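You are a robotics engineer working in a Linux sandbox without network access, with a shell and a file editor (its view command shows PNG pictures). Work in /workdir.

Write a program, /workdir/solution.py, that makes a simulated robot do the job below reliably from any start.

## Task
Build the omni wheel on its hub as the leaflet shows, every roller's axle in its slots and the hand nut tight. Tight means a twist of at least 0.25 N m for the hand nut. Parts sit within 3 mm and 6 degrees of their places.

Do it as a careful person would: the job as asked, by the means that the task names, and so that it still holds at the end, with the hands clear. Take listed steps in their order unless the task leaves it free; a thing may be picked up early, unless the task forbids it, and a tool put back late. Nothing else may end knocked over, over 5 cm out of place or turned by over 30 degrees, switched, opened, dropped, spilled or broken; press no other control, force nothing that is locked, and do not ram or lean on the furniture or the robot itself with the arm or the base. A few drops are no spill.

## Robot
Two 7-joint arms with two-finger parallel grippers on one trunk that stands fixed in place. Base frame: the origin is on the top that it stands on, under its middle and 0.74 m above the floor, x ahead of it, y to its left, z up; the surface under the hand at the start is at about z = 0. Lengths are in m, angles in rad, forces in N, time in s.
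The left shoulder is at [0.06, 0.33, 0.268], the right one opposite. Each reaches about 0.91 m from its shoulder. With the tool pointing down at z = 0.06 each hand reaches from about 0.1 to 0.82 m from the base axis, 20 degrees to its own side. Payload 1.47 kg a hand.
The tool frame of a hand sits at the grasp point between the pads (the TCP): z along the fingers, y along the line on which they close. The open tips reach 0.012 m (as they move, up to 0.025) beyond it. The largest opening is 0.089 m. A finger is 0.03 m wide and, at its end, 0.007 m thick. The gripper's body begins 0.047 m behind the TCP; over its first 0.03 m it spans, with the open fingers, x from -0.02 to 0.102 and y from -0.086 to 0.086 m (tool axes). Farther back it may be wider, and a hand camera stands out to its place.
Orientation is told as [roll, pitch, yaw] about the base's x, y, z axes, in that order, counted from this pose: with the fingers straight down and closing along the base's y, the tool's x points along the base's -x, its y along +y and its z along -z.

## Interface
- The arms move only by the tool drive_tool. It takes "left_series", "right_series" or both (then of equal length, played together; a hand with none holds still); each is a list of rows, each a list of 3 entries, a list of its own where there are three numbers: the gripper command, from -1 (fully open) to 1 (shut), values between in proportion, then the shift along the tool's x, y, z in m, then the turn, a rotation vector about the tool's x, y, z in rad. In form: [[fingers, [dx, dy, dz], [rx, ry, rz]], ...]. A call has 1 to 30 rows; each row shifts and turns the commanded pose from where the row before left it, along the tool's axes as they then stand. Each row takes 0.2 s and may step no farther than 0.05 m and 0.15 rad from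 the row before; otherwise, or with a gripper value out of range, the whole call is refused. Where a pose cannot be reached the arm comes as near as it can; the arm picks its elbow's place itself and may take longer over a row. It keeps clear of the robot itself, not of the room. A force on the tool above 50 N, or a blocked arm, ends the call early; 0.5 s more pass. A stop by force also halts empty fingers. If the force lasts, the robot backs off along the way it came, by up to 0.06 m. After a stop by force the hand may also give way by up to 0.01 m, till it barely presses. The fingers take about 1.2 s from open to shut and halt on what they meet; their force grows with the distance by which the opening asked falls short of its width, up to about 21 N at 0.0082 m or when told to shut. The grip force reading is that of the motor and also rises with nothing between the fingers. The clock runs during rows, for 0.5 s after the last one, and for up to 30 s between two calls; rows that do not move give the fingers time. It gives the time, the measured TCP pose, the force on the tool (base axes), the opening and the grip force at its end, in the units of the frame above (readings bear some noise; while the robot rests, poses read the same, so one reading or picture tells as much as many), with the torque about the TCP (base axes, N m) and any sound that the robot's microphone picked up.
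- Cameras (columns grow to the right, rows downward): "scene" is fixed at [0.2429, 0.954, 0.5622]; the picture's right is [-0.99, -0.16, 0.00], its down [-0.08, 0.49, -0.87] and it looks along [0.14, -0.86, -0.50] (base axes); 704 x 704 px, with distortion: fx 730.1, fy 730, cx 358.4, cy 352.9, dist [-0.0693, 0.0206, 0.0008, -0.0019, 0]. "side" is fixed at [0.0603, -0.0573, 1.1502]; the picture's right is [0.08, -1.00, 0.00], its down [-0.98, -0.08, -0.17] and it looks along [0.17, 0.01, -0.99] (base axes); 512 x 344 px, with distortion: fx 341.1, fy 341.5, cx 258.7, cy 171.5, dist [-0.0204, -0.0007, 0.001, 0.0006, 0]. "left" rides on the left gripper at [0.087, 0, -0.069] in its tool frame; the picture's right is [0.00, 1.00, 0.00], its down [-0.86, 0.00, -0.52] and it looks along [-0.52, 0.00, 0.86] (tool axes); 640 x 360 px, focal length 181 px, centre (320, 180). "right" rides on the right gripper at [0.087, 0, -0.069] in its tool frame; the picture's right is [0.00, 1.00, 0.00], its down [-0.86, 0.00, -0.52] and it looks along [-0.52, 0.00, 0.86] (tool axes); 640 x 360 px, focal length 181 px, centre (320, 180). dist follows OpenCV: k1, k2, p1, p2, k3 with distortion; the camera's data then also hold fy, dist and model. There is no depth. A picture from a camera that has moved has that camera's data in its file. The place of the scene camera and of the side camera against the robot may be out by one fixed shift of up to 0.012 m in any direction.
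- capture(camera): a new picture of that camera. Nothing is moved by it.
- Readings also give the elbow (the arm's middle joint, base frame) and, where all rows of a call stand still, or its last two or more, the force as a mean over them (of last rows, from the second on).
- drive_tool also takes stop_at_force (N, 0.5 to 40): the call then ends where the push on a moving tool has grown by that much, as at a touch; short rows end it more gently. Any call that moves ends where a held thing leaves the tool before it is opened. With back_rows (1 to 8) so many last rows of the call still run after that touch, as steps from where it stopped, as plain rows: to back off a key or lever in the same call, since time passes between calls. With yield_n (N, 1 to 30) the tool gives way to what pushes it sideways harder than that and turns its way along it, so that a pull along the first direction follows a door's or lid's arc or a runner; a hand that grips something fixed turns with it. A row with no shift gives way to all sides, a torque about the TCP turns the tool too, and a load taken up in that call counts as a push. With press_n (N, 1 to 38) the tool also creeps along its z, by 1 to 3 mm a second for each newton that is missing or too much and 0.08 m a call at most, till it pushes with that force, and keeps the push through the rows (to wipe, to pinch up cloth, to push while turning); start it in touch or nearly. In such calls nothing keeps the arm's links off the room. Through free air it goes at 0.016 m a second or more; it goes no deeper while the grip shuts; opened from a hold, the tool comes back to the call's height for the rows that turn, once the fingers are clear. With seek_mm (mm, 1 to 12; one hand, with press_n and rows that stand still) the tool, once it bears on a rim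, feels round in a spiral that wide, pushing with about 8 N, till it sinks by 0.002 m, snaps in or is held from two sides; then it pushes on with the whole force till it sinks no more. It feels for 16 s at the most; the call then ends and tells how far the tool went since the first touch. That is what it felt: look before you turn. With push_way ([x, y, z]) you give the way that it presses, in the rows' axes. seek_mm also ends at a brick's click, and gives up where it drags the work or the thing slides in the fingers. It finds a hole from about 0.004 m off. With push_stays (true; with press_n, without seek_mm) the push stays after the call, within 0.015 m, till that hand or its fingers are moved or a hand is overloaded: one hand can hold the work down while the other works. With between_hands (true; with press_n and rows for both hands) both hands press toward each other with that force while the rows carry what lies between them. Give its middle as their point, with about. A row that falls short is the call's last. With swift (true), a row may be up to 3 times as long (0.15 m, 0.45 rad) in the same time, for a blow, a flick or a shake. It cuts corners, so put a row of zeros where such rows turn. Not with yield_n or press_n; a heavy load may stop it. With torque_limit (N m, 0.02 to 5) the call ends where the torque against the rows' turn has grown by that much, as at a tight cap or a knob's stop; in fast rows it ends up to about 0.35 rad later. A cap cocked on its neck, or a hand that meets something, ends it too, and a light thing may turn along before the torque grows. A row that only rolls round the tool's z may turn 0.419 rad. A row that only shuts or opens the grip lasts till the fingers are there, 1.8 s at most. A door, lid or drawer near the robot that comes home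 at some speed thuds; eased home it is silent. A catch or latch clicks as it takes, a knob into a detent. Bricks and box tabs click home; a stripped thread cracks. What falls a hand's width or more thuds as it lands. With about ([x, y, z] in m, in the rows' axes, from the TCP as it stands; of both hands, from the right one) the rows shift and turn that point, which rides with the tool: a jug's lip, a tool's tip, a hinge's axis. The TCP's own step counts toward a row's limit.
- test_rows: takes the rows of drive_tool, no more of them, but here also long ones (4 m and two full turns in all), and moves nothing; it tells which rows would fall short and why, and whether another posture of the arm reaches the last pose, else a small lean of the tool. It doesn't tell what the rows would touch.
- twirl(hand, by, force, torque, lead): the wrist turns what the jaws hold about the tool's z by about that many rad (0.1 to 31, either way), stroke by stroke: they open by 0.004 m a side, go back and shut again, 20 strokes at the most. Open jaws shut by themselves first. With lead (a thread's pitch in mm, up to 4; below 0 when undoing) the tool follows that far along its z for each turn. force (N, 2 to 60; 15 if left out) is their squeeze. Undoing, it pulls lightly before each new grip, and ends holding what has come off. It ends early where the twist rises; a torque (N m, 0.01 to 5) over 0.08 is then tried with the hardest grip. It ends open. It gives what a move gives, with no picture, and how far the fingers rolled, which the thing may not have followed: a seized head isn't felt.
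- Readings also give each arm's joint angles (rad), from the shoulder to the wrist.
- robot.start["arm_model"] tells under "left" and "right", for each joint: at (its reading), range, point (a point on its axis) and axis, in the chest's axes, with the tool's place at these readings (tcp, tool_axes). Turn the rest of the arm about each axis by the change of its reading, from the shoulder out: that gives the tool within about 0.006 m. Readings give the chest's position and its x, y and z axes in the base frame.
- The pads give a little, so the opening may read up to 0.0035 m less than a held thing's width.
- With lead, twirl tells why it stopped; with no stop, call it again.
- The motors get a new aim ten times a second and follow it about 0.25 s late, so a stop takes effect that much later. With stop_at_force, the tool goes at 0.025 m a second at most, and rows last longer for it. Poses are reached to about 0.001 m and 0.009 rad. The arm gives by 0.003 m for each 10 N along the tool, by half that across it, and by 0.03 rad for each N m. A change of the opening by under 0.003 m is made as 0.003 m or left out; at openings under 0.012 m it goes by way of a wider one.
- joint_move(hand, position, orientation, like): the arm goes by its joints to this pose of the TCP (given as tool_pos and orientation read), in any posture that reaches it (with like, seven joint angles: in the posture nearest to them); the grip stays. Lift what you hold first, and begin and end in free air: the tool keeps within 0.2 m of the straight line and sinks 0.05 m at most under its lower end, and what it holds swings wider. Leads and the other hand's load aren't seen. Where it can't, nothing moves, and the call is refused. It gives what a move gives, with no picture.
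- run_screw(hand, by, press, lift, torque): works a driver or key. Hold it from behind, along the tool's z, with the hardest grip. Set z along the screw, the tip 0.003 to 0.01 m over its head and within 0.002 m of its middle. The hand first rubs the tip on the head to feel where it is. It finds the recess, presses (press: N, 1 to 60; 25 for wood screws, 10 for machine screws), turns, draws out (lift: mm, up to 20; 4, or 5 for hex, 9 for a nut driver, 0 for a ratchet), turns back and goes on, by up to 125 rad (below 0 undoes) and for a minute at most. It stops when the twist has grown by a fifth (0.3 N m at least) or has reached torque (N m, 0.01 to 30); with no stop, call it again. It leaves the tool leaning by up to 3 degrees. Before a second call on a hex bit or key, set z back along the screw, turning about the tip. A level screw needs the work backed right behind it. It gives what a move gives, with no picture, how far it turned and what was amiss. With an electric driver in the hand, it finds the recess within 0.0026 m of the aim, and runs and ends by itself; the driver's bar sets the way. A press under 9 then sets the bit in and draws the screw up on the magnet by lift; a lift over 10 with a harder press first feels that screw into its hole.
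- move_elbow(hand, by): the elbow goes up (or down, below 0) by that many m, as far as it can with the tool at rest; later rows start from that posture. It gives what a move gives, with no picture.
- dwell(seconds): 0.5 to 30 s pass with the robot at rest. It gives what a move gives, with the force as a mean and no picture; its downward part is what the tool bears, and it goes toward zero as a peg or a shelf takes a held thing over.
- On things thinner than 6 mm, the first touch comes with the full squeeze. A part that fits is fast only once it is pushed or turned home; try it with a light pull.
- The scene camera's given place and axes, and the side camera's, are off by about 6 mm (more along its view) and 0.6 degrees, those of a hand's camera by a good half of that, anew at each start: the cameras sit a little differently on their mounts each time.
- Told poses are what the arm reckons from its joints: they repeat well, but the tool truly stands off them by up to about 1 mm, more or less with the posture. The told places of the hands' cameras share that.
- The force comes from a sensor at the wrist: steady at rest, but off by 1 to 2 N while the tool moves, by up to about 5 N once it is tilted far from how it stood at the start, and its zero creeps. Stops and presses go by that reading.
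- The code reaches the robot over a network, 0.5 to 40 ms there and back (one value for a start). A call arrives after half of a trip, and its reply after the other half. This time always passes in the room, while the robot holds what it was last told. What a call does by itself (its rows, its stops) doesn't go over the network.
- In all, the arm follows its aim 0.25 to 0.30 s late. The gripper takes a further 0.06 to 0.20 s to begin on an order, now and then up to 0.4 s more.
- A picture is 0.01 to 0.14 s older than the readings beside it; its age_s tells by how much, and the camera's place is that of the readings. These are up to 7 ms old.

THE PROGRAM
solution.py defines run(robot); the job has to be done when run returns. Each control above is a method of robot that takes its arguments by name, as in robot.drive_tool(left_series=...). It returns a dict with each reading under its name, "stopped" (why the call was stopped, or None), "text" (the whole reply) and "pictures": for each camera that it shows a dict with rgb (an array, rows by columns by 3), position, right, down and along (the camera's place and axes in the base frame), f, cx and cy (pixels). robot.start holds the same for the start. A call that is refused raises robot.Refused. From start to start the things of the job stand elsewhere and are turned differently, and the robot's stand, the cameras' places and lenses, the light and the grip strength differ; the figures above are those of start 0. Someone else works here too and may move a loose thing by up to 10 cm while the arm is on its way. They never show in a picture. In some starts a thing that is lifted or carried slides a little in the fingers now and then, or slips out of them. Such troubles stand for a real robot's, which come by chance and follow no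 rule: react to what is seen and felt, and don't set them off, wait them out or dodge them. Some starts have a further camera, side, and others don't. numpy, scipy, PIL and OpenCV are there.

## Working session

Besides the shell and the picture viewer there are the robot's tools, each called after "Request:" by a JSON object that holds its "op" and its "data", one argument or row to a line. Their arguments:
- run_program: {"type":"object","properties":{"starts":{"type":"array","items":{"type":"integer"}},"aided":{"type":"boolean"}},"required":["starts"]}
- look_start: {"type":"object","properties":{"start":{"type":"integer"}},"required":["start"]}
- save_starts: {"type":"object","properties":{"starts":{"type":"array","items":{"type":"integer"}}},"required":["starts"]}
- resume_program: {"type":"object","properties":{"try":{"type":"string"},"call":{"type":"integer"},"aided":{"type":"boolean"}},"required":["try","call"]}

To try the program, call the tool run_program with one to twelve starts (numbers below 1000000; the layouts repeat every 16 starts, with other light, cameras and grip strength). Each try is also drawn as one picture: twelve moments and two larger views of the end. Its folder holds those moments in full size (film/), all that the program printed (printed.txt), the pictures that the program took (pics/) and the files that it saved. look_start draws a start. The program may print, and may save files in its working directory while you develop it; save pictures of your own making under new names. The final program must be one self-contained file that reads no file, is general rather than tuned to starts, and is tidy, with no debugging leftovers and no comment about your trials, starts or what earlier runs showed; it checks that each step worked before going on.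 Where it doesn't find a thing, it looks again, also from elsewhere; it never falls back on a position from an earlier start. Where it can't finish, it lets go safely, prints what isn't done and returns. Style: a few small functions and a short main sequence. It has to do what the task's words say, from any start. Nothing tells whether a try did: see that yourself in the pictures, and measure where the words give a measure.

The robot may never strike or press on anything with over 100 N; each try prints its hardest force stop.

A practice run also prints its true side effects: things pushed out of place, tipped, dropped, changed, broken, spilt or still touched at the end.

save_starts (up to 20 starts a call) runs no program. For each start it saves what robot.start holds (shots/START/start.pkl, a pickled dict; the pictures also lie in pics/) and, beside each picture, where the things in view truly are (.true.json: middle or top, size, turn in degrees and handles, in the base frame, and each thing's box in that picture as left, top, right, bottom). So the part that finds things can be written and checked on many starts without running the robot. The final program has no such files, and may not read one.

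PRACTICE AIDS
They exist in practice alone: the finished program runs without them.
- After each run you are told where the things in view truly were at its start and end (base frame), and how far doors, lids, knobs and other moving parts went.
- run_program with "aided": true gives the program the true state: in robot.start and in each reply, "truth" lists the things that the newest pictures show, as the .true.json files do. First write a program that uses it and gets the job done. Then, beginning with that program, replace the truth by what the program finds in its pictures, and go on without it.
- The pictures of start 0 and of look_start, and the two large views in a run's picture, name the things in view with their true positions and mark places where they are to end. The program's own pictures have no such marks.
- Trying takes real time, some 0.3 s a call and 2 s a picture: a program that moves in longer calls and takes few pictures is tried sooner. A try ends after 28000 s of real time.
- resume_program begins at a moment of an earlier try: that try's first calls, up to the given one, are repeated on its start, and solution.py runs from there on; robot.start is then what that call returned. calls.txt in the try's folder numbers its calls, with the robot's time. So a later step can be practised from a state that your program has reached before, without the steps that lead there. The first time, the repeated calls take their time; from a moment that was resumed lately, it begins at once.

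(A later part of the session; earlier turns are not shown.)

View /workdir/runs/002_start4/pics/000_scene.png

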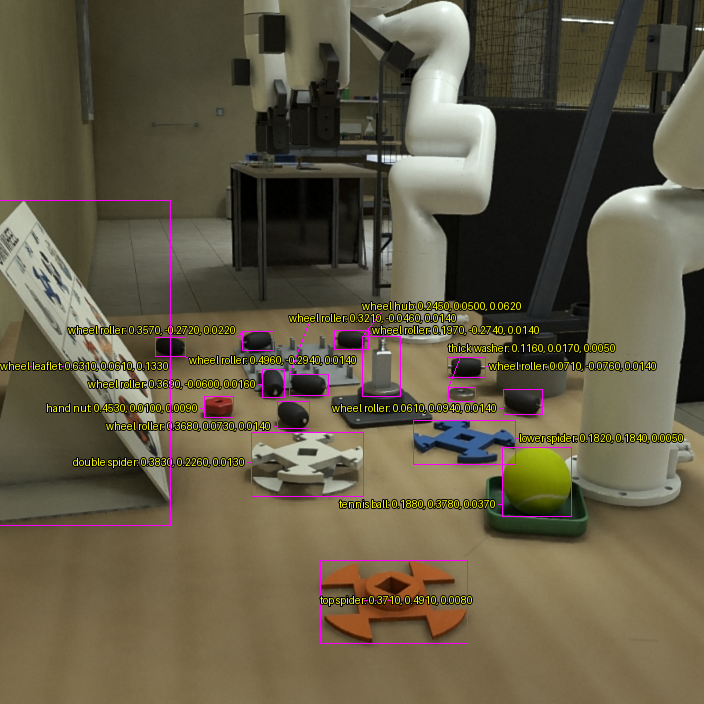

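```bash
cd /workdir && mkdir -p dev && cat > dev/base.py <<'EOF'
import numpy as np, cv2, pickle, json
from scipy.spatial.transform import Rotation as Rot
R0 = np.diag([-1.0, 1.0, -1.0])
def rot(rpy): return Rot.from_euler('xyz', rpy).as_matrix() @ R0
def down(yaw, pitch=0.0): return Rot.from_euler('yz', [pitch, yaw]).as_matrix() @ R0
class Arm:
    def __init__(s, robot, side):
        s.robot, s.side, s.grip = robot, side, -1.0
        s.read(robot.start)
    def read(s, r):
        s.r = r
        s.p = np.array(r[s.side + '_tool_pos']); s.R = rot(r[s.side + '_orientation'])
        return r
    def rows(s, p, R, step=0.04, turn=0.14):
        p = np.asarray(p, float)
        rv = Rot.from_matrix(s.R.T @ R).as_rotvec()
        n = max(1, int(np.ceil(max(np.linalg.norm(p - s.p) / step, np.linalg.norm(rv) / turn))))
        out, Rc = [], s.R
        for i in range(n):
            out.append([s.grip, (Rc.T @ (p - s.p) / n).tolist(), (rv / n).tolist()])
            Rc = Rc @ Rot.from_rotvec(rv / n).as_matrix()
        return out
    def drive(s, rows, **k):
        for i in range(0, len(rows), 30):
            r = s.read(s.robot.drive_tool(**{s.side + '_series': rows[i:i + 30]}, **k))
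            if r['stopped']: print('stopped', r['stopped']); break
        return r
    def go(s, p, R=None, step=0.04, **k):
        R = s.R if R is None else R
        r = s.drive(s.rows(p, R, step), **k)
        print(s.side, 'go', np.round(p, 4), 'err', np.round((s.p - p) * 1000, 1), np.round(Rot.from_matrix(s.R @ R.T).as_rotvec(), 3), list(r.get('pictures', {})))
        return r
    def setgrip(s, w, n=1):
        s.grip = float(np.clip(1 - 2 * w / 0.0888, -1, 1))
        return s.drive([[s.grip, [0, 0, 0], [0, 0, 0]]] * n)
def things(r, name): return [t for t in r['truth'] if t['name'] == name]
EOF
cat > dev/e1.py <<'EOF'
def run(robot):
    import os, sys, time
    print(os.getcwd(), sys.version)
    print(robot.start['truth'])
    L, Rr = Arm(robot, 'left'), Arm(robot, 'right')
    shots = []
    def snap(a):
        r = robot.capture(camera=a.side)
        shots.append((a.side, a.p.copy(), a.R.copy(), r['pictures'][a.side]))
        return r
    r = L.go([0.50, 0.15, 0.30], down(0, -0.42))
    print(r['text']); print(r.keys())
    r = snap(L); print(r['text']); print(r.keys())
    n = np.array([-0.81, 0, 0.59]); up = np.array([0.59, 0, 0.81]); c = np.array([0.687, 0.069, 0.133])
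    R = down(0, -0.40)
    for dy in (0.13, 0.0, -0.13):
        for du in (0.06, -0.04):
            cam = c + n * 0.175 + up * du + [0, dy, 0]
            L.go(cam - R @ [0.087, 0, -0.069], R)
            snap(L)
    L.go([0.45, 0.15, 0.25], down(0))
    pickle.dump(shots, open('shots.pkl', 'wb'))
EOF
cat dev/base.py dev/e1.py > solution.py
```

```text
(no output)
```

Request:
{"op": "run_program", "data": {
  "starts": [0],
  "aided": true
}}

```text
start 0: the program ran to its end; ended at 15 s after 15 calls; force stops 0; side effects: none; picture: runs/003_start0/film.png
truly, at the start (base frame, m): lower spider middle [0.248, 0.155, 0.005], turned -129.0 degrees; double spider middle [0.493, 0.187, 0.013], turned -102.0 degrees; top spider middle [0.447, 0.426, 0.008], turned 20.0 degrees; wheel roller middle [0.368, -0.371, 0.014], turned 8.0 degrees; wheel roller middle [0.56, -0.302, 0.014], turned -79.0 degrees; wheel roller middle [0.156, -0.087, 0.014], turned -47.0 degrees; wheel roller middle [0.22, 0.012, 0.014], turned -13.0 degrees; wheel roller middle [0.267, -0.105, 0.014], turned 104.0 degrees; wheel roller middle [0.496, -0.132, 0.014], turned 104.0 degrees; wheel roller middle [0.129, -0.211, 0.014], turned -94.0 degrees; wheel roller middle [0.484, -0.055, 0.014], turned -101.0 degrees; thick washer middle [0.442, 0.036, 0.005], turned 97.0 degrees; hand nut middle [0.573, -0.225, 0.009], turned 71.0 degrees; wheel leaflet middle [0.687, 0.069, 0.133], turned -91.0 degrees; wheel hub middle [0.295, 0.0, 0.062], turned -90.0 degrees
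truly, at the end (base frame, m): lower spider middle [0.248, 0.155, 0.005], turned -129.0 degrees; double spider middle [0.493, 0.187, 0.013], turned -102.0 degrees; top spider middle [0.447, 0.426, 0.008], turned 20.0 degrees; wheel roller middle [0.368, -0.371, 0.014], turned 8.0 degrees; wheel roller middle [0.56, -0.302, 0.014], turned -79.0 degrees; wheel roller middle [0.156, -0.087, 0.014], turned -47.0 degrees; wheel roller middle [0.22, 0.012, 0.014], turned -13.0 degrees; wheel roller middle [0.267, -0.105, 0.014], turned 104.0 degrees; wheel roller middle [0.496, -0.132, 0.014], turned 104.0 degrees; wheel roller middle [0.129, -0.211, 0.014], turned -94.0 degrees; wheel roller middle [0.484, -0.055, 0.014], turned -101.0 degrees; thick washer middle [0.442, 0.036, 0.005], turned 97.0 degrees; hand nut middle [0.573, -0.225, 0.009], turned 71.0 degrees; wheel leaflet middle [0.687, 0.069, 0.133], turned -91.0 degrees; wheel hub middle [0.295, 0.0, 0.062], turned -90.0 degrees; tennis ball middle [0.27, 0.31, 0.037], turned 88.0 degrees
01.0, 'tilt': 0, 'foot_top_z': [0.0, 0.029]}, {'name': 'thick washer', 'centre': [0.442, 0.036, 0.005], 'size': [0.036, 0.036, 0.009], 'yaw': 97.0, 'tilt': 0, 'foot_top_z': [0.0, 0.009]}, {'name': 'hand nut', 'centre': [0.573, -0.225, 0.009], 'size': [0.039, 0.034, 0.018], 'yaw': 71.0, 'tilt': 0, 'foot_top_z': [0.0, 0.018]}, {'name': 'wheel leaflet', 'centre': [0.687, 0.069, 0.133], 'size': [0.42, 0.193, 0.265], 'yaw': -91.0, 'tilt': 0, 'foot_top_z': [0.0, 0.265]}, {'name': 'wheel hub', 'centre': [0.295, 0.0, 0.062], 'size': [0.05, 0.05, 0.083], 'yaw': -90.0, 'tilt': 0, 'foot_top_z': [0.02, 0.103]}]
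left go [0.5  0.15 0.3 ] err [ 0.6 -0.2  0.8] [-0.002  0.    -0.003] []
time: 1.4
left_tool_pos: [0.5006, 0.1498, 0.3008]
left_orientation: [-0.002, -0.42, -0.002]
left_force: [0.0, -0.3, 0.0]
left_ft_torque: [0.02, 0.0, 0.03]
left_grip_width: 0.0888
left_grasp_force: 0.1
left_joint angles: [0.129, -0.298, 0.295, 2.264, -0.119, 0.782, -2.646]
left_elbow: [0.0202, 0.3201, 0.5631]
right_tool_pos: [0.3394, -0.3147, 0.364]
right_orientation: [0.0, 0.0, 0.002]
right_force: [0.0, 0.0, 0.1]
right_ft_torque: [0.01, 0.0, 0.0]
right_grip_width: 0.0888
right_grasp_force: 0.2
right_joint angles: [1.138, -0.92, -0.597, 2.19, -0.473, 1.754, -2.489]
right_elbow: [0.0002, -0.53, 0.48]
left joints allow a turn about the tool's z of: [0.524, -6.283]
chest position: [0.0002, 0.0, 0.268]
chest axes: [[1.0, 0.0001, 0.0], [-0.0001, 1.0, 0.0], [0.0, 0.0, 1.0]]
dict_keys(['stopped', 'text', 'time', 'left_tool_pos', 'left_orientation', 'left_force', 'left_ft_torque', 'left_grip_width', 'left_grasp_force', 'left_joint angles', 'left_elbow', 'right_tool_pos', 'right_orientation', 'right_force', 'right_ft_torque', 'right_grip_width', 'right_grasp_force', 'right_joint angles', 'right_elbow', "left joints allow a turn about the tool's z of", 'chest position', 'chest axes', 'truth', 'pictures'])
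taken
dict_keys(['stopped', 'text', 'taken', 'truth', 'pictures'])
left go [0.6877 0.199  0.2552] err [-0.9  0.9 -0.3] [ 0.002 -0.005 -0.001] []
left go [0.6287 0.199  0.1742] err [ 0.1 -0.4  0. ] [0.    0.004 0.   ] []
left go [0.6877 0.069  0.2552] err [ 0.2  1.6 -1. ] [ 0.    -0.004  0.005] []
left go [0.6287 0.069  0.1742] err [-0.5 -0.1  1. ] [-0.002  0.002 -0.003] []
left go [ 0.6877 -0.061   0.2552] err [ 0.8 -0.6 -0.8] [0.    0.005 0.   ] []
left go [ 0.6287 -0.061   0.1742] err [-0.3 -0.9  0.7] [-0.     0.002  0.004] []
left go [0.45 0.15 0.25] err [ 0.   0.3 -0.9] [-0.002 -0.005 -0.005] []
```

```bash
cd /workdir && ls -R runs/003_start0 | head -60; head -c 300 runs/003_start0/printed.txt; cat runs/003_start0/calls.txt; python3 -c "
import pickle,cv2,numpy as np
S=pickle.load(open('runs/003_start0/shots.pkl','rb'))
print(S[0][3].keys())
# rectify leaflet
n = np.array([-0.81, 0, 0.59]); up = np.array([0.59, 0, 0.81]); c = np.array([0.687, 0.069, 0.133])
outs=[]
for i in (1,3,5,2,4,6):
    im=S[i][3]['rgb'][::-1,::-1,::-1]
    outs.append(cv2.resize(im[90:360,160:480],None,fx=2.1,fy=2.1,interpolation=cv2.INTER_CUBIC))
cv2.imwrite('v/a.png',np.vstack([np.hstack(outs[:3]),np.hstack(outs[3:])]))
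"
```

```text
runs/003_start0:
calls.txt
film
film.png
pics
printed.txt
shots.pkl
solution.py

runs/003_start0/film:
00_0s.png
01_0s.png
02_6s.png
03_6s.png
04_6s.png
05_6s.png
06_11s.png
07_11s.png
08_11s.png
09_11s.png
10_15s.png
11_15s.png

runs/003_start0/pics:
000_left.json
000_left.png
000_right.json
000_right.png
000_scene.json
000_scene.png
000_side.json
000_side.png
002_left.json
002_left.png
004_left.json
004_left.png
007_left.json
007_left.png
009_left.json
009_left.png
011_left.json
011_left.png
014_left.json
014_left.png
016_left.json
016_left.png
/workdir/runs/003_start0 3.13.15 (main, Aug  5 2026, 12:25:43) [GCC 15.3.0]
[{'name': 'lower spider', 'centre': [0.248, 0.155, 0.005], 'size': [0.111, 0.111, 0.009], 'yaw': -129.0, 'tilt': 0, 'foot_top_z': [0.0, 0.009]}, {'name': 'double spider', 'centre': [0.493, 0.187, 0.013], 'size': [0.121, 0.121 1.4 s drive_tool
2 1.4 s capture
3 3.8 s drive_tool
4 3.8 s capture
5 5.8 s drive_tool
6 5.8 s capture
7 8.2 s drive_tool
8 8.2 s capture
9 9.3 s drive_tool
10 9.3 s capture
11 10.9 s drive_tool
12 10.9 s capture
13 12.9 s drive_tool
14 12.9 s capture
15 15.1 s drive_tool
dict_keys(['position', 'right', 'down', 'along', 'f', 'cx', 'cy', 'age_s', 'rgb'])
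```

View /workdir/v/a.png

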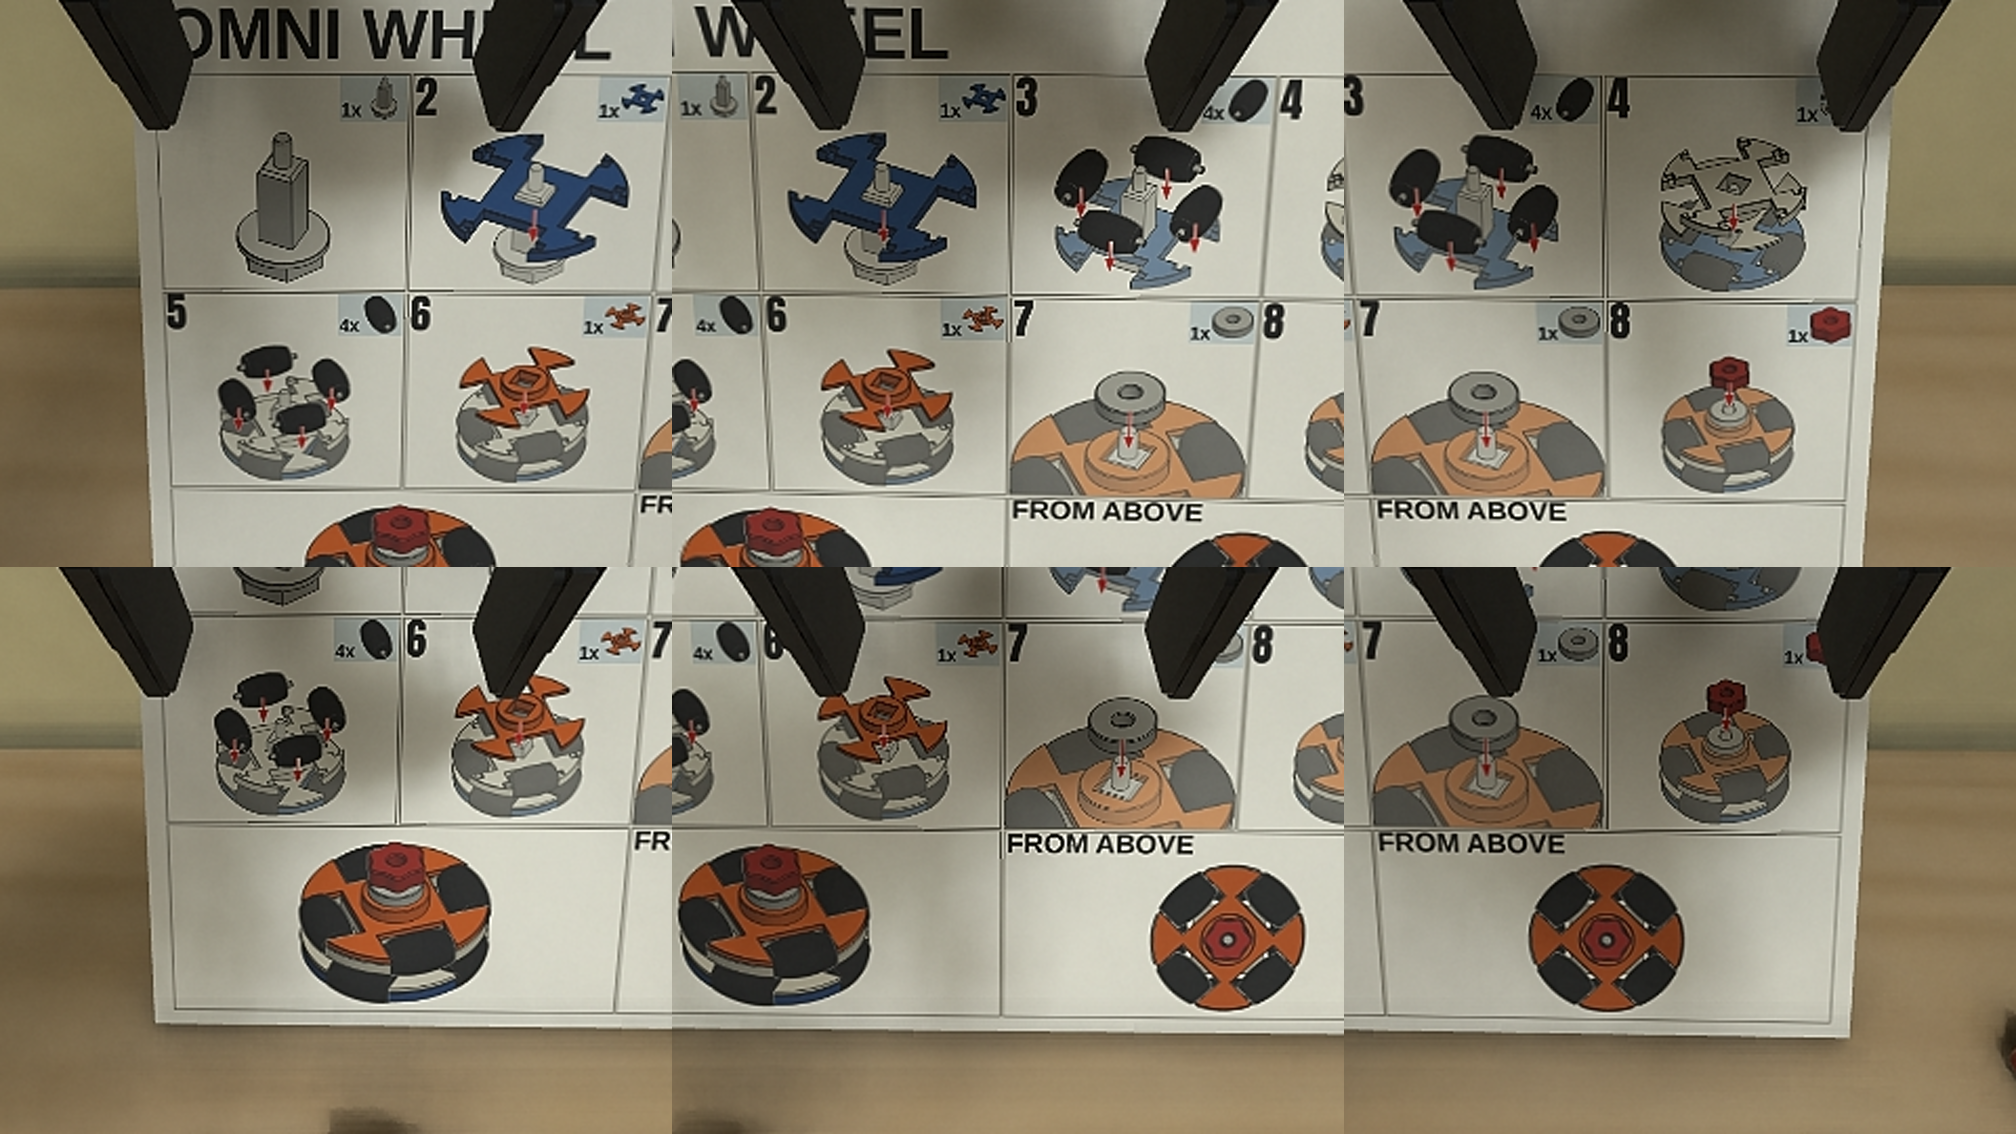

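```bash
cd /workdir && cat > dev/e2.py <<'EOF'
def run(robot):
    L, Rr = Arm(robot, 'left'), Arm(robot, 'right')
    shots = []
    def snap(a, tag):
        r = robot.capture(camera=a.side)
        shots.append((tag, a.p.copy(), a.R.copy(), r['pictures'][a.side], a.r[a.side + '_joint angles']))
        return r
    def look(a, tag, xy, z, yaw, off=0.05, pitch=0.0):
        R = down(yaw, pitch)
        p = np.array([xy[0] + off * np.cos(yaw), xy[1] + off * np.sin(yaw), z])
        a.go([p[0], p[1], max(z, a.p[2])], R)
        a.go(p, R)
        snap(a, tag)
    Rr.go([0.35, -0.45, 0.3])
    L.go([0.45, 0.2, 0.2], down(0))
    for yaw in (0, 0.8, 1.57):
        look(L, 'top', (0.447, 0.426), 0.05, yaw, 0.07)
    L.go(L.p + [0, 0, 0.1])
    for yaw in (1.57, 0.8, 0):
        look(L, 'double', (0.493, 0.187), 0.06, yaw, 0.05 if yaw else 0.03)
    L.go(L.p + [0, 0, 0.1])
    for yaw in (0, ):
        look(L, 'lower', (0.248, 0.155), 0.04, yaw, 0.08)
        look(L, 'lower', (0.248, 0.155), 0.04, yaw, 0.04)
        look(L, 'lower', (0.248, 0.155), 0.04, yaw, 0.0)
    L.go(L.p + [0, 0, 0.12])
    for yaw in (0, 0.8, 1.57, 2.4, 3.14):
        look(L, 'hub', (0.295, 0), 0.135, yaw, 0.0)
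        look(L, 'hub', (0.295, 0), 0.135, yaw, 0.087)
    L.go([0.36, 0.1, 0.16], down(1.57))
    L.go([0.295, 0, 0.16], down(0))
    look(L, 'hublow', (0.295, 0), 0.09, 0, -0.04)
    L.go(L.p + [0, 0, 0.1])
    look(L, 'washer', (0.442, 0.036), 0.03, 0, 0.07)
    look(L, 'washer', (0.442, 0.036), 0.03, 0, 0.02)
    L.go(L.p + [0, 0, 0.15])
    L.go([0.35, 0.35, 0.3])
    Rr.go([0.45, -0.25, 0.2], down(0))
    look(Rr, 'nut', (0.573, -0.225), 0.045, 0, 0.05)
    look(Rr, 'nut', (0.573, -0.225), 0.045, 0, 0.0)
    look(Rr, 'roller', (0.484, -0.055), 0.05, 0, 0.05)
    look(Rr, 'roller', (0.484, -0.055), 0.05, 0, 0.0)
    look(Rr, 'rack', (0.34, -0.23), 0.08, 0, 0.07)
    look(Rr, 'rack', (0.34, -0.23), 0.05, 0, 0.0)
    look(Rr, 'rack', (0.34, -0.23), 0.05, -1.57, 0.0)
    Rr.go(Rr.p + [0, 0, 0.1])
    pickle.dump(shots, open('shots.pkl', 'wb'))
EOF
cat dev/base.py dev/e2.py > solution.py
```

```text
(no output)
```

Request:
{"op": "run_program", "data": {
  "starts": [0],
  "aided": true
}}

```text
start 0: the program ran to its end; ended at 94 s after 99 calls; force stops 0; side effects: none; picture: runs/004_start0/film.png
truly, at the start (base frame, m): lower spider middle [0.248, 0.155, 0.005], turned -129.0 degrees; double spider middle [0.493, 0.187, 0.013], turned -102.0 degrees; top spider middle [0.447, 0.426, 0.008], turned 20.0 degrees; wheel roller middle [0.368, -0.371, 0.014], turned 8.0 degrees; wheel roller middle [0.56, -0.302, 0.014], turned -79.0 degrees; wheel roller middle [0.156, -0.087, 0.014], turned -47.0 degrees; wheel roller middle [0.22, 0.012, 0.014], turned -13.0 degrees; wheel roller middle [0.267, -0.105, 0.014], turned 104.0 degrees; wheel roller middle [0.496, -0.132, 0.014], turned 104.0 degrees; wheel roller middle [0.129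, -0.211, 0.014], turned -94.0 degrees; wheel roller middle [0.484, -0.055, 0.014], turned -101.0 degrees; thick washer middle [0.442, 0.036, 0.005], turned 97.0 degrees; hand nut middle [0.573, -0.225, 0.009], turned 71.0 degrees; wheel leaflet middle [0.687, 0.069, 0.133], turned -91.0 degrees; wheel hub middle [0.295, 0.0, 0.062], turned -90.0 degrees
truly, at the end (base frame, m): lower spider middle [0.248, 0.155, 0.005], turned -129.0 degrees; double spider middle [0.493, 0.187, 0.013], turned -102.0 degrees; top spider middle [0.447, 0.426, 0.008], turned 20.0 degrees; wheel roller middle [0.368, -0.371, 0.014], turned 8.0 degrees; wheel roller middle [0.56, -0.302, 0.014], turned -79.0 degrees; wheel roller middle [0.156, -0.087, 0.014], turned -47.0 degrees; wheel roller middle [0.22, 0.012, 0.014], turned -13.0 degrees; wheel roller middle [0.267, -0.105, 0.014], turned 104.0 degrees; wheel roller middle [0.496, -0.132, 0.014], turned 104.0 degrees; wheel roller middle [0.129, -0.211, 0.014], turned -94.0 degrees; wheel roller middle [0.484, -0.055, 0.014], turned -101.0 degrees; thick washer middle [0.442, 0.036, 0.005], turned 97.0 degrees; hand nut middle [0.573, -0.225, 0.009], turned 71.0 degrees; wheel hub middle [0.295, 0.0, 0.062], turned -90.0 degrees; tennis ball middle [0.27, 0.31, 0.037], turned 88.0 degrees; small green dish middle [0.27, 0.31, 0.01], turned -92.0 degrees
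3 -0.2 -0.3] [ 0.001 -0.004  0.002] []
left go [0.2308 0.0588 0.135 ] err [-0.1 -0.3  0.6] [ 0.004 -0.001  0.002] []
left go [0.295  0.     0.1356] err [ 0.5 -0.4 -0.4] [ 0.     0.005 -0.002] []
left go [0.295 0.    0.135] err [-0.9 -0.5  0. ] [-0.    -0.003 -0.004] []
left go [2.08e-01 1.00e-04 1.35e-01] err [ 0.4  1.3 -0.2] [-0.002 -0.     0.005] []
left go [2.08e-01 1.00e-04 1.35e-01] err [ 0.3 -0.  -0.5] [-0.002  0.002 -0.004] []
left go [0.36 0.1  0.16] err [-0.4 -0.3  0.8] [-0.002  0.002  0.001] []
left go [0.295 0.    0.16 ] err [-0.3 -0.8 -0.8] [ 0.005 -0.003 -0.002] []
left go [0.255  0.     0.1592] err [-0.5  0.6  0.1] [0.002 0.    0.   ] []
left go [0.255 0.    0.09 ] err [0.9 0.6 0.4] [ 0.     0.002 -0.002] []
left go [0.2559 0.0006 0.1904] err [-0.5  0.3 -0.9] [-0.005  0.     0.   ] []
left go [0.512  0.036  0.1895] err [-0.5  0.   0.2] [0.002 0.002 0.004] []
left go [0.512 0.036 0.03 ] err [0.8 0.3 0.2] [-0.    -0.005 -0.002] []
left go [0.462  0.036  0.0302] err [ 0.1 -0.2  0.3] [-0.002  0.002 -0.002] []
left go [0.462 0.036 0.03 ] err [ 0.1 -0.1  0.4] [-0.002  0.004 -0.002] []
left go [0.4621 0.0359 0.1804] err [-1.1 -0.5 -0.5] [ 0.    -0.007  0.007] []
left go [0.35 0.35 0.3 ] err [1.8 0.2 2.5] [-0.003 -0.    -0.007] []
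right go [ 0.45 -0.25  0.2 ] err [-0.1  0.  -0.3] [-0.003  0.004  0.   ] []
right go [ 0.623  -0.225   0.1997] err [0.4 0.3 0.4] [ 0.    -0.002  0.   ] []
right go [ 0.623 -0.225  0.045] err [0.4 0.3 0.4] [ 0.    -0.005  0.   ] []
right go [ 0.573  -0.225   0.0454] err [-0.9 -1.3 -0.4] [-0.003  0.    -0.003] []
right go [ 0.573 -0.225  0.045] err [0.6 0.3 0.2] [ 0.005  0.003 -0.003] []
right go [ 0.534 -0.055  0.05 ] err [-0.6  0.   0.1] [-0.002  0.004  0.004] []
right go [ 0.534 -0.055  0.05 ] err [ 0.2 -0.3  0.3] [ 0.    -0.007  0.004] []
right go [ 0.484  -0.055   0.0503] err [-0.1  0.2 -0.4] [-0.002  0.002 -0.005] []
right go [ 0.484 -0.055  0.05 ] err [-0.1  0.3 -0.2] [-0.002  0.003  0.003] []
right go [ 0.41 -0.23  0.08] err [ 0.2  0.4 -0.5] [ 0.    -0.005  0.001] []
right go [ 0.41 -0.23  0.08] err [-0.7  0.1  0.4] [0.    0.003 0.   ] []
right go [ 0.34   -0.23    0.0804] err [-0.5 -1.  -0.4] [ 0.002 -0.007 -0.002] []
right go [ 0.34 -0.23  0.05] err [-0.3  0.2  0. ] [-0.002  0.005 -0.002] []
right go [ 0.34 -0.23  0.05] err [ 0.8  0.3 -0.4] [0.002 0.002 0.001] []
right go [ 0.34 -0.23  0.05] err [0.  0.2 0.3] [ 0.003  0.002 -0.002] []
right go [ 0.34   -0.2298  0.1503] err [-1.3 -0.5 -0.4] [ 0.001 -0.004 -0.002] []
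```

```bash
cd /workdir && cat > dev/an.py <<'EOF'
import numpy as np, cv2, pickle
def camR(c): return np.array([c['right'],c['down'],c['along']],float)
def proj(c,P):
    q=(np.asarray(P,float)-c['position'])@camR(c).T
    return q[...,:2]/q[...,2:]*c['f']+[c['cx'],c['cy']]
def ortho(c,ctr,z,half=0.07,res=0.0002,yaw=0.0,off=-0.5):
    n=int(round(2*half/res)); g=(np.arange(n)+.5)*res-half
    U,V=np.meshgrid(g,-g)
    cs,sn=np.cos(yaw),np.sin(yaw)
    P=np.stack([ctr[0]+cs*U-sn*V,ctr[1]+sn*U+cs*V,np.full_like(U,z)],-1)
    uv=(proj(c,P)+off).astype(np.float32)
    return cv2.remap(c['rgb'][...,::-1].copy(),uv[...,0],uv[...,1],cv2.INTER_CUBIC)
def grid(im,half,res,step=0.01):
    im=im.copy(); n=im.shape[0]
    ov=im.copy()
    for k in range(-int(half/step+1e-9),int(half/step+1e-9)+1):
        x=int(round((k*step+half)/res))
        cv2.line(ov,(x,0),(x,n),(0,255,255) if k==0 else (0,255,0),1); cv2.line(ov,(0,x),(n,x),(0,255,255) if k==0 else (0,255,0),1)
    return cv2.addWeighted(im,.8,ov,.2,0)
def gam(im,g=0.7): return (255*(im/255.)**g).astype(np.uint8)
def tile(ims,n):
    h=max(i.shape[0] for i in ims); w=max(i.shape[1] for i in ims)
    ims=[cv2.copyMakeBorder(i,0,h-i.shape[0],0,w-i.shape[1],0) for i in ims]
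    while len(ims)%n: ims.append(np.zeros_like(ims[0]))
    return np.vstack([np.hstack(ims[i:i+n]) for i in range(0,len(ims),n)])
EOF
python3 -c "
import sys; sys.path.insert(0,'dev')
from an import *
S=pickle.load(open('runs/004_start0/shots.pkl','rb'))
for i,s in enumerate(S): print(i,s[0],s[1],s[4])
cv2.imwrite('v/a.png',tile([cv2.resize(S[i][3]['rgb'][...,::-1],None,fx=1.5,fy=1.5,interpolation=cv2.INTER_CUBIC) for i in (0,1,3,4,6,8)],2))
"
```

```text
0 top [0.5177 0.427  0.0508] [1.82, -0.66, -1.991, 2.194, -0.846, 0.841, -2.758]
1 top [0.4955 0.4745 0.0489] [1.796, -0.524, -2.107, 2.241, -0.689, 0.745, -2.173]
2 top [0.4477 0.4959 0.0498] [1.698, -0.328, -2.131, 2.403, -0.487, 0.614, -1.625]
3 double [0.493  0.2372 0.06  ] [1.368, 0.499, -1.162, 2.302, 0.702, 0.757, -1.862]
4 double [0.528  0.2222 0.0597] [1.127, 0.483, -0.925, 2.175, 0.586, 0.744, -2.534]
5 double [0.5228 0.1875 0.0599] [0.873, 0.37, -0.583, 2.169, 0.312, 0.686, -3.061]
6 lower [0.3278 0.1547 0.0403] [1.028, -0.089, -0.471, 2.782, -0.072, 0.443, -2.52]
7 lower [0.2871 0.1551 0.0407] [1.014, -0.201, -0.403, 2.892, -0.18, 0.443, -2.363]
8 lower [0.2472 0.1552 0.0398] [1.056, -0.312, -0.386, 2.991, -0.251, 0.457, -2.225]
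9 hub [0.2957 0.0008 0.1351] [1.192, -0.086, -0.241, 2.423, -0.026, 0.799, -2.169]
10 hub [0.3808 0.0004 0.1345] [1.096, 0.094, -0.302, 2.22, 0.04, 0.831, -2.37]
11 hub [ 2.951e-01 -1.000e-04  1.352e-01] [1.159, -0.082, -0.206, 2.419, -0.019, 0.801, -1.379]
12 hub [0.3552 0.0628 0.1349] [1.047, -0.11, -0.307, 2.449, -0.052, 0.794, -1.56]
13 hub [ 0.295  -0.0004  0.1355] [1.086, -0.082, -0.133, 2.421, -0.012, 0.799, -0.607]
14 hub [0.2953 0.0864 0.1354] [1.072, -0.316, -0.272, 2.639, -0.115, 0.813, -0.686]
15 hub [0.2948 0.0008 0.1359] [1.049, -0.087, -0.098, 2.426, -0.012, 0.796, 0.218]
16 hub [0.2307 0.0585 0.1356] [1.1, -0.375, -0.089, 2.697, -0.049, 0.822, 0.309]
17 hub [ 0.2941 -0.0005  0.135 ] [0.986, -0.08, -0.031, 2.421, -0.009, 0.799, 0.956]
18 hub [2.083e-01 1.000e-04 1.345e-01] [1.059, -0.223, 0.087, 2.567, 0.03, 0.798, 1.119]
19 hublow [0.2559 0.0006 0.0904] [1.412, -0.051, -0.38, 2.539, -0.028, 0.651, -2.087]
20 washer [0.5128 0.0363 0.0302] [1.037, 0.576, -0.49, 1.946, 0.4, 0.71, -2.836]
21 washer [0.4621 0.0359 0.0304] [1.115, 0.464, -0.489, 2.119, 0.365, 0.641, -2.77]
22 nut [ 0.6234 -0.2247  0.0454] [2.484, -0.944, -2.079, 1.738, -0.948, 1.059, -2.395]
23 nut [ 0.5736 -0.2247  0.0452] [2.37, -0.846, -2.035, 1.951, -0.93, 0.979, -2.34]
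24 roller [ 0.5342 -0.0553  0.0503] [2.756, -0.88, -2.054, 1.854, -0.934, 1.019, -2.037]
25 roller [ 0.4839 -0.0547  0.0498] [2.681, -0.815, -1.99, 2.026, -0.937, 0.97, -1.953]
26 rack [ 0.4093 -0.2299  0.0804] [1.73, -0.656, -1.477, 2.546, -0.887, 0.899, -2.211]
27 rack [ 0.3397 -0.2298  0.05  ] [1.557, -0.635, -1.374, 2.779, -0.969, 0.784, -2.107]
28 rack [ 0.34   -0.2298  0.0503] [1.347, -0.382, -1.136, 2.822, -0.651, 0.586, -0.764]
```

View /workdir/v/a.png

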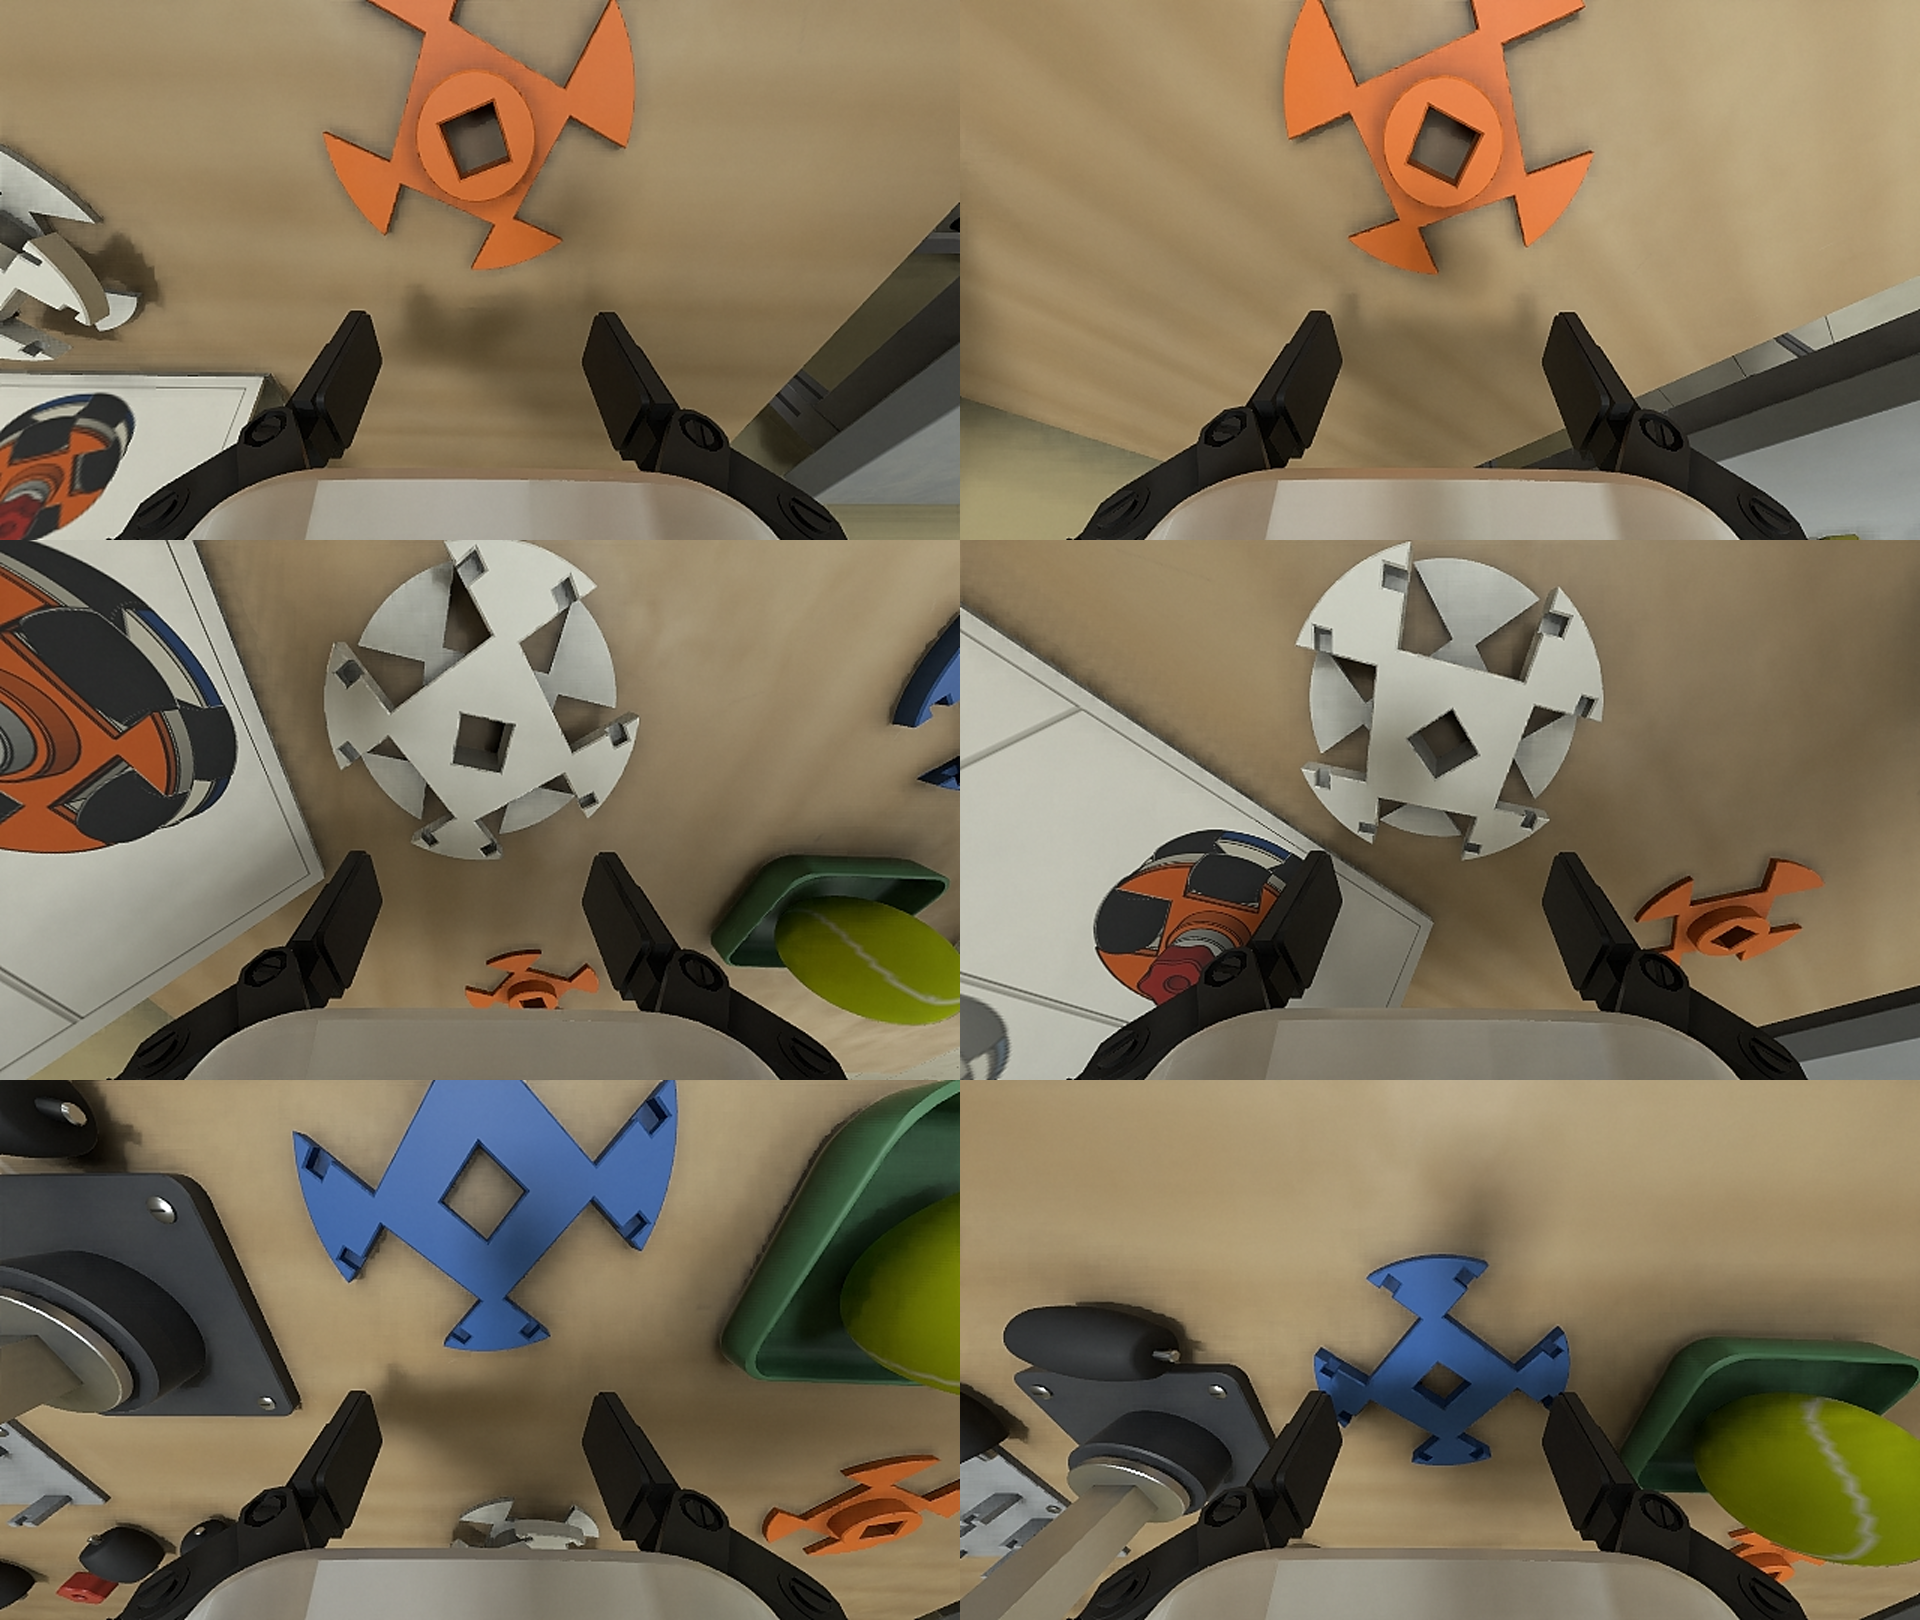

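```bash
cd /workdir && python3 -c "
import sys; sys.path.insert(0,'dev')
from an import *
S=pickle.load(open('runs/004_start0/shots.pkl','rb'))
r=0.0002
d=np.radians
ims=[grid(ortho(S[0][3],(0.447,0.426),0.005,yaw=d(20)),.07,r),grid(ortho(S[3][3],(0.493,0.187),0.026,yaw=d(-102)),.07,r),grid(ortho(S[7][3],(0.248,0.155),0.009,yaw=d(-129)),.07,r),
grid(ortho(S[2][3],(0.447,0.426),0.015,yaw=d(20)),.07,r),grid(ortho(S[5][3],(0.493,0.187),0.026,yaw=d(-102)),.07,r),grid(ortho(S[6][3],(0.248,0.155),0.009,yaw=d(-129)),.07,r)]
cv2.imwrite('v/a.png',tile(ims,3))
cv2.imwrite('v/b.png',tile([gam(cv2.resize(S[i][3]['rgb'][...,::-1],None,fx=1.5,fy=1.5,interpolation=cv2.INTER_CUBIC)) for i in (9,10,11,19,20,21)],2))
cv2.imwrite('v/c.png',tile([gam(cv2.resize(S[i][3]['rgb'][...,::-1],None,fx=1.5,fy=1.5,interpolation=cv2.INTER_CUBIC)) for i in (22,23,24,25,26,28)],2))
"
```

```text
(no output)
```

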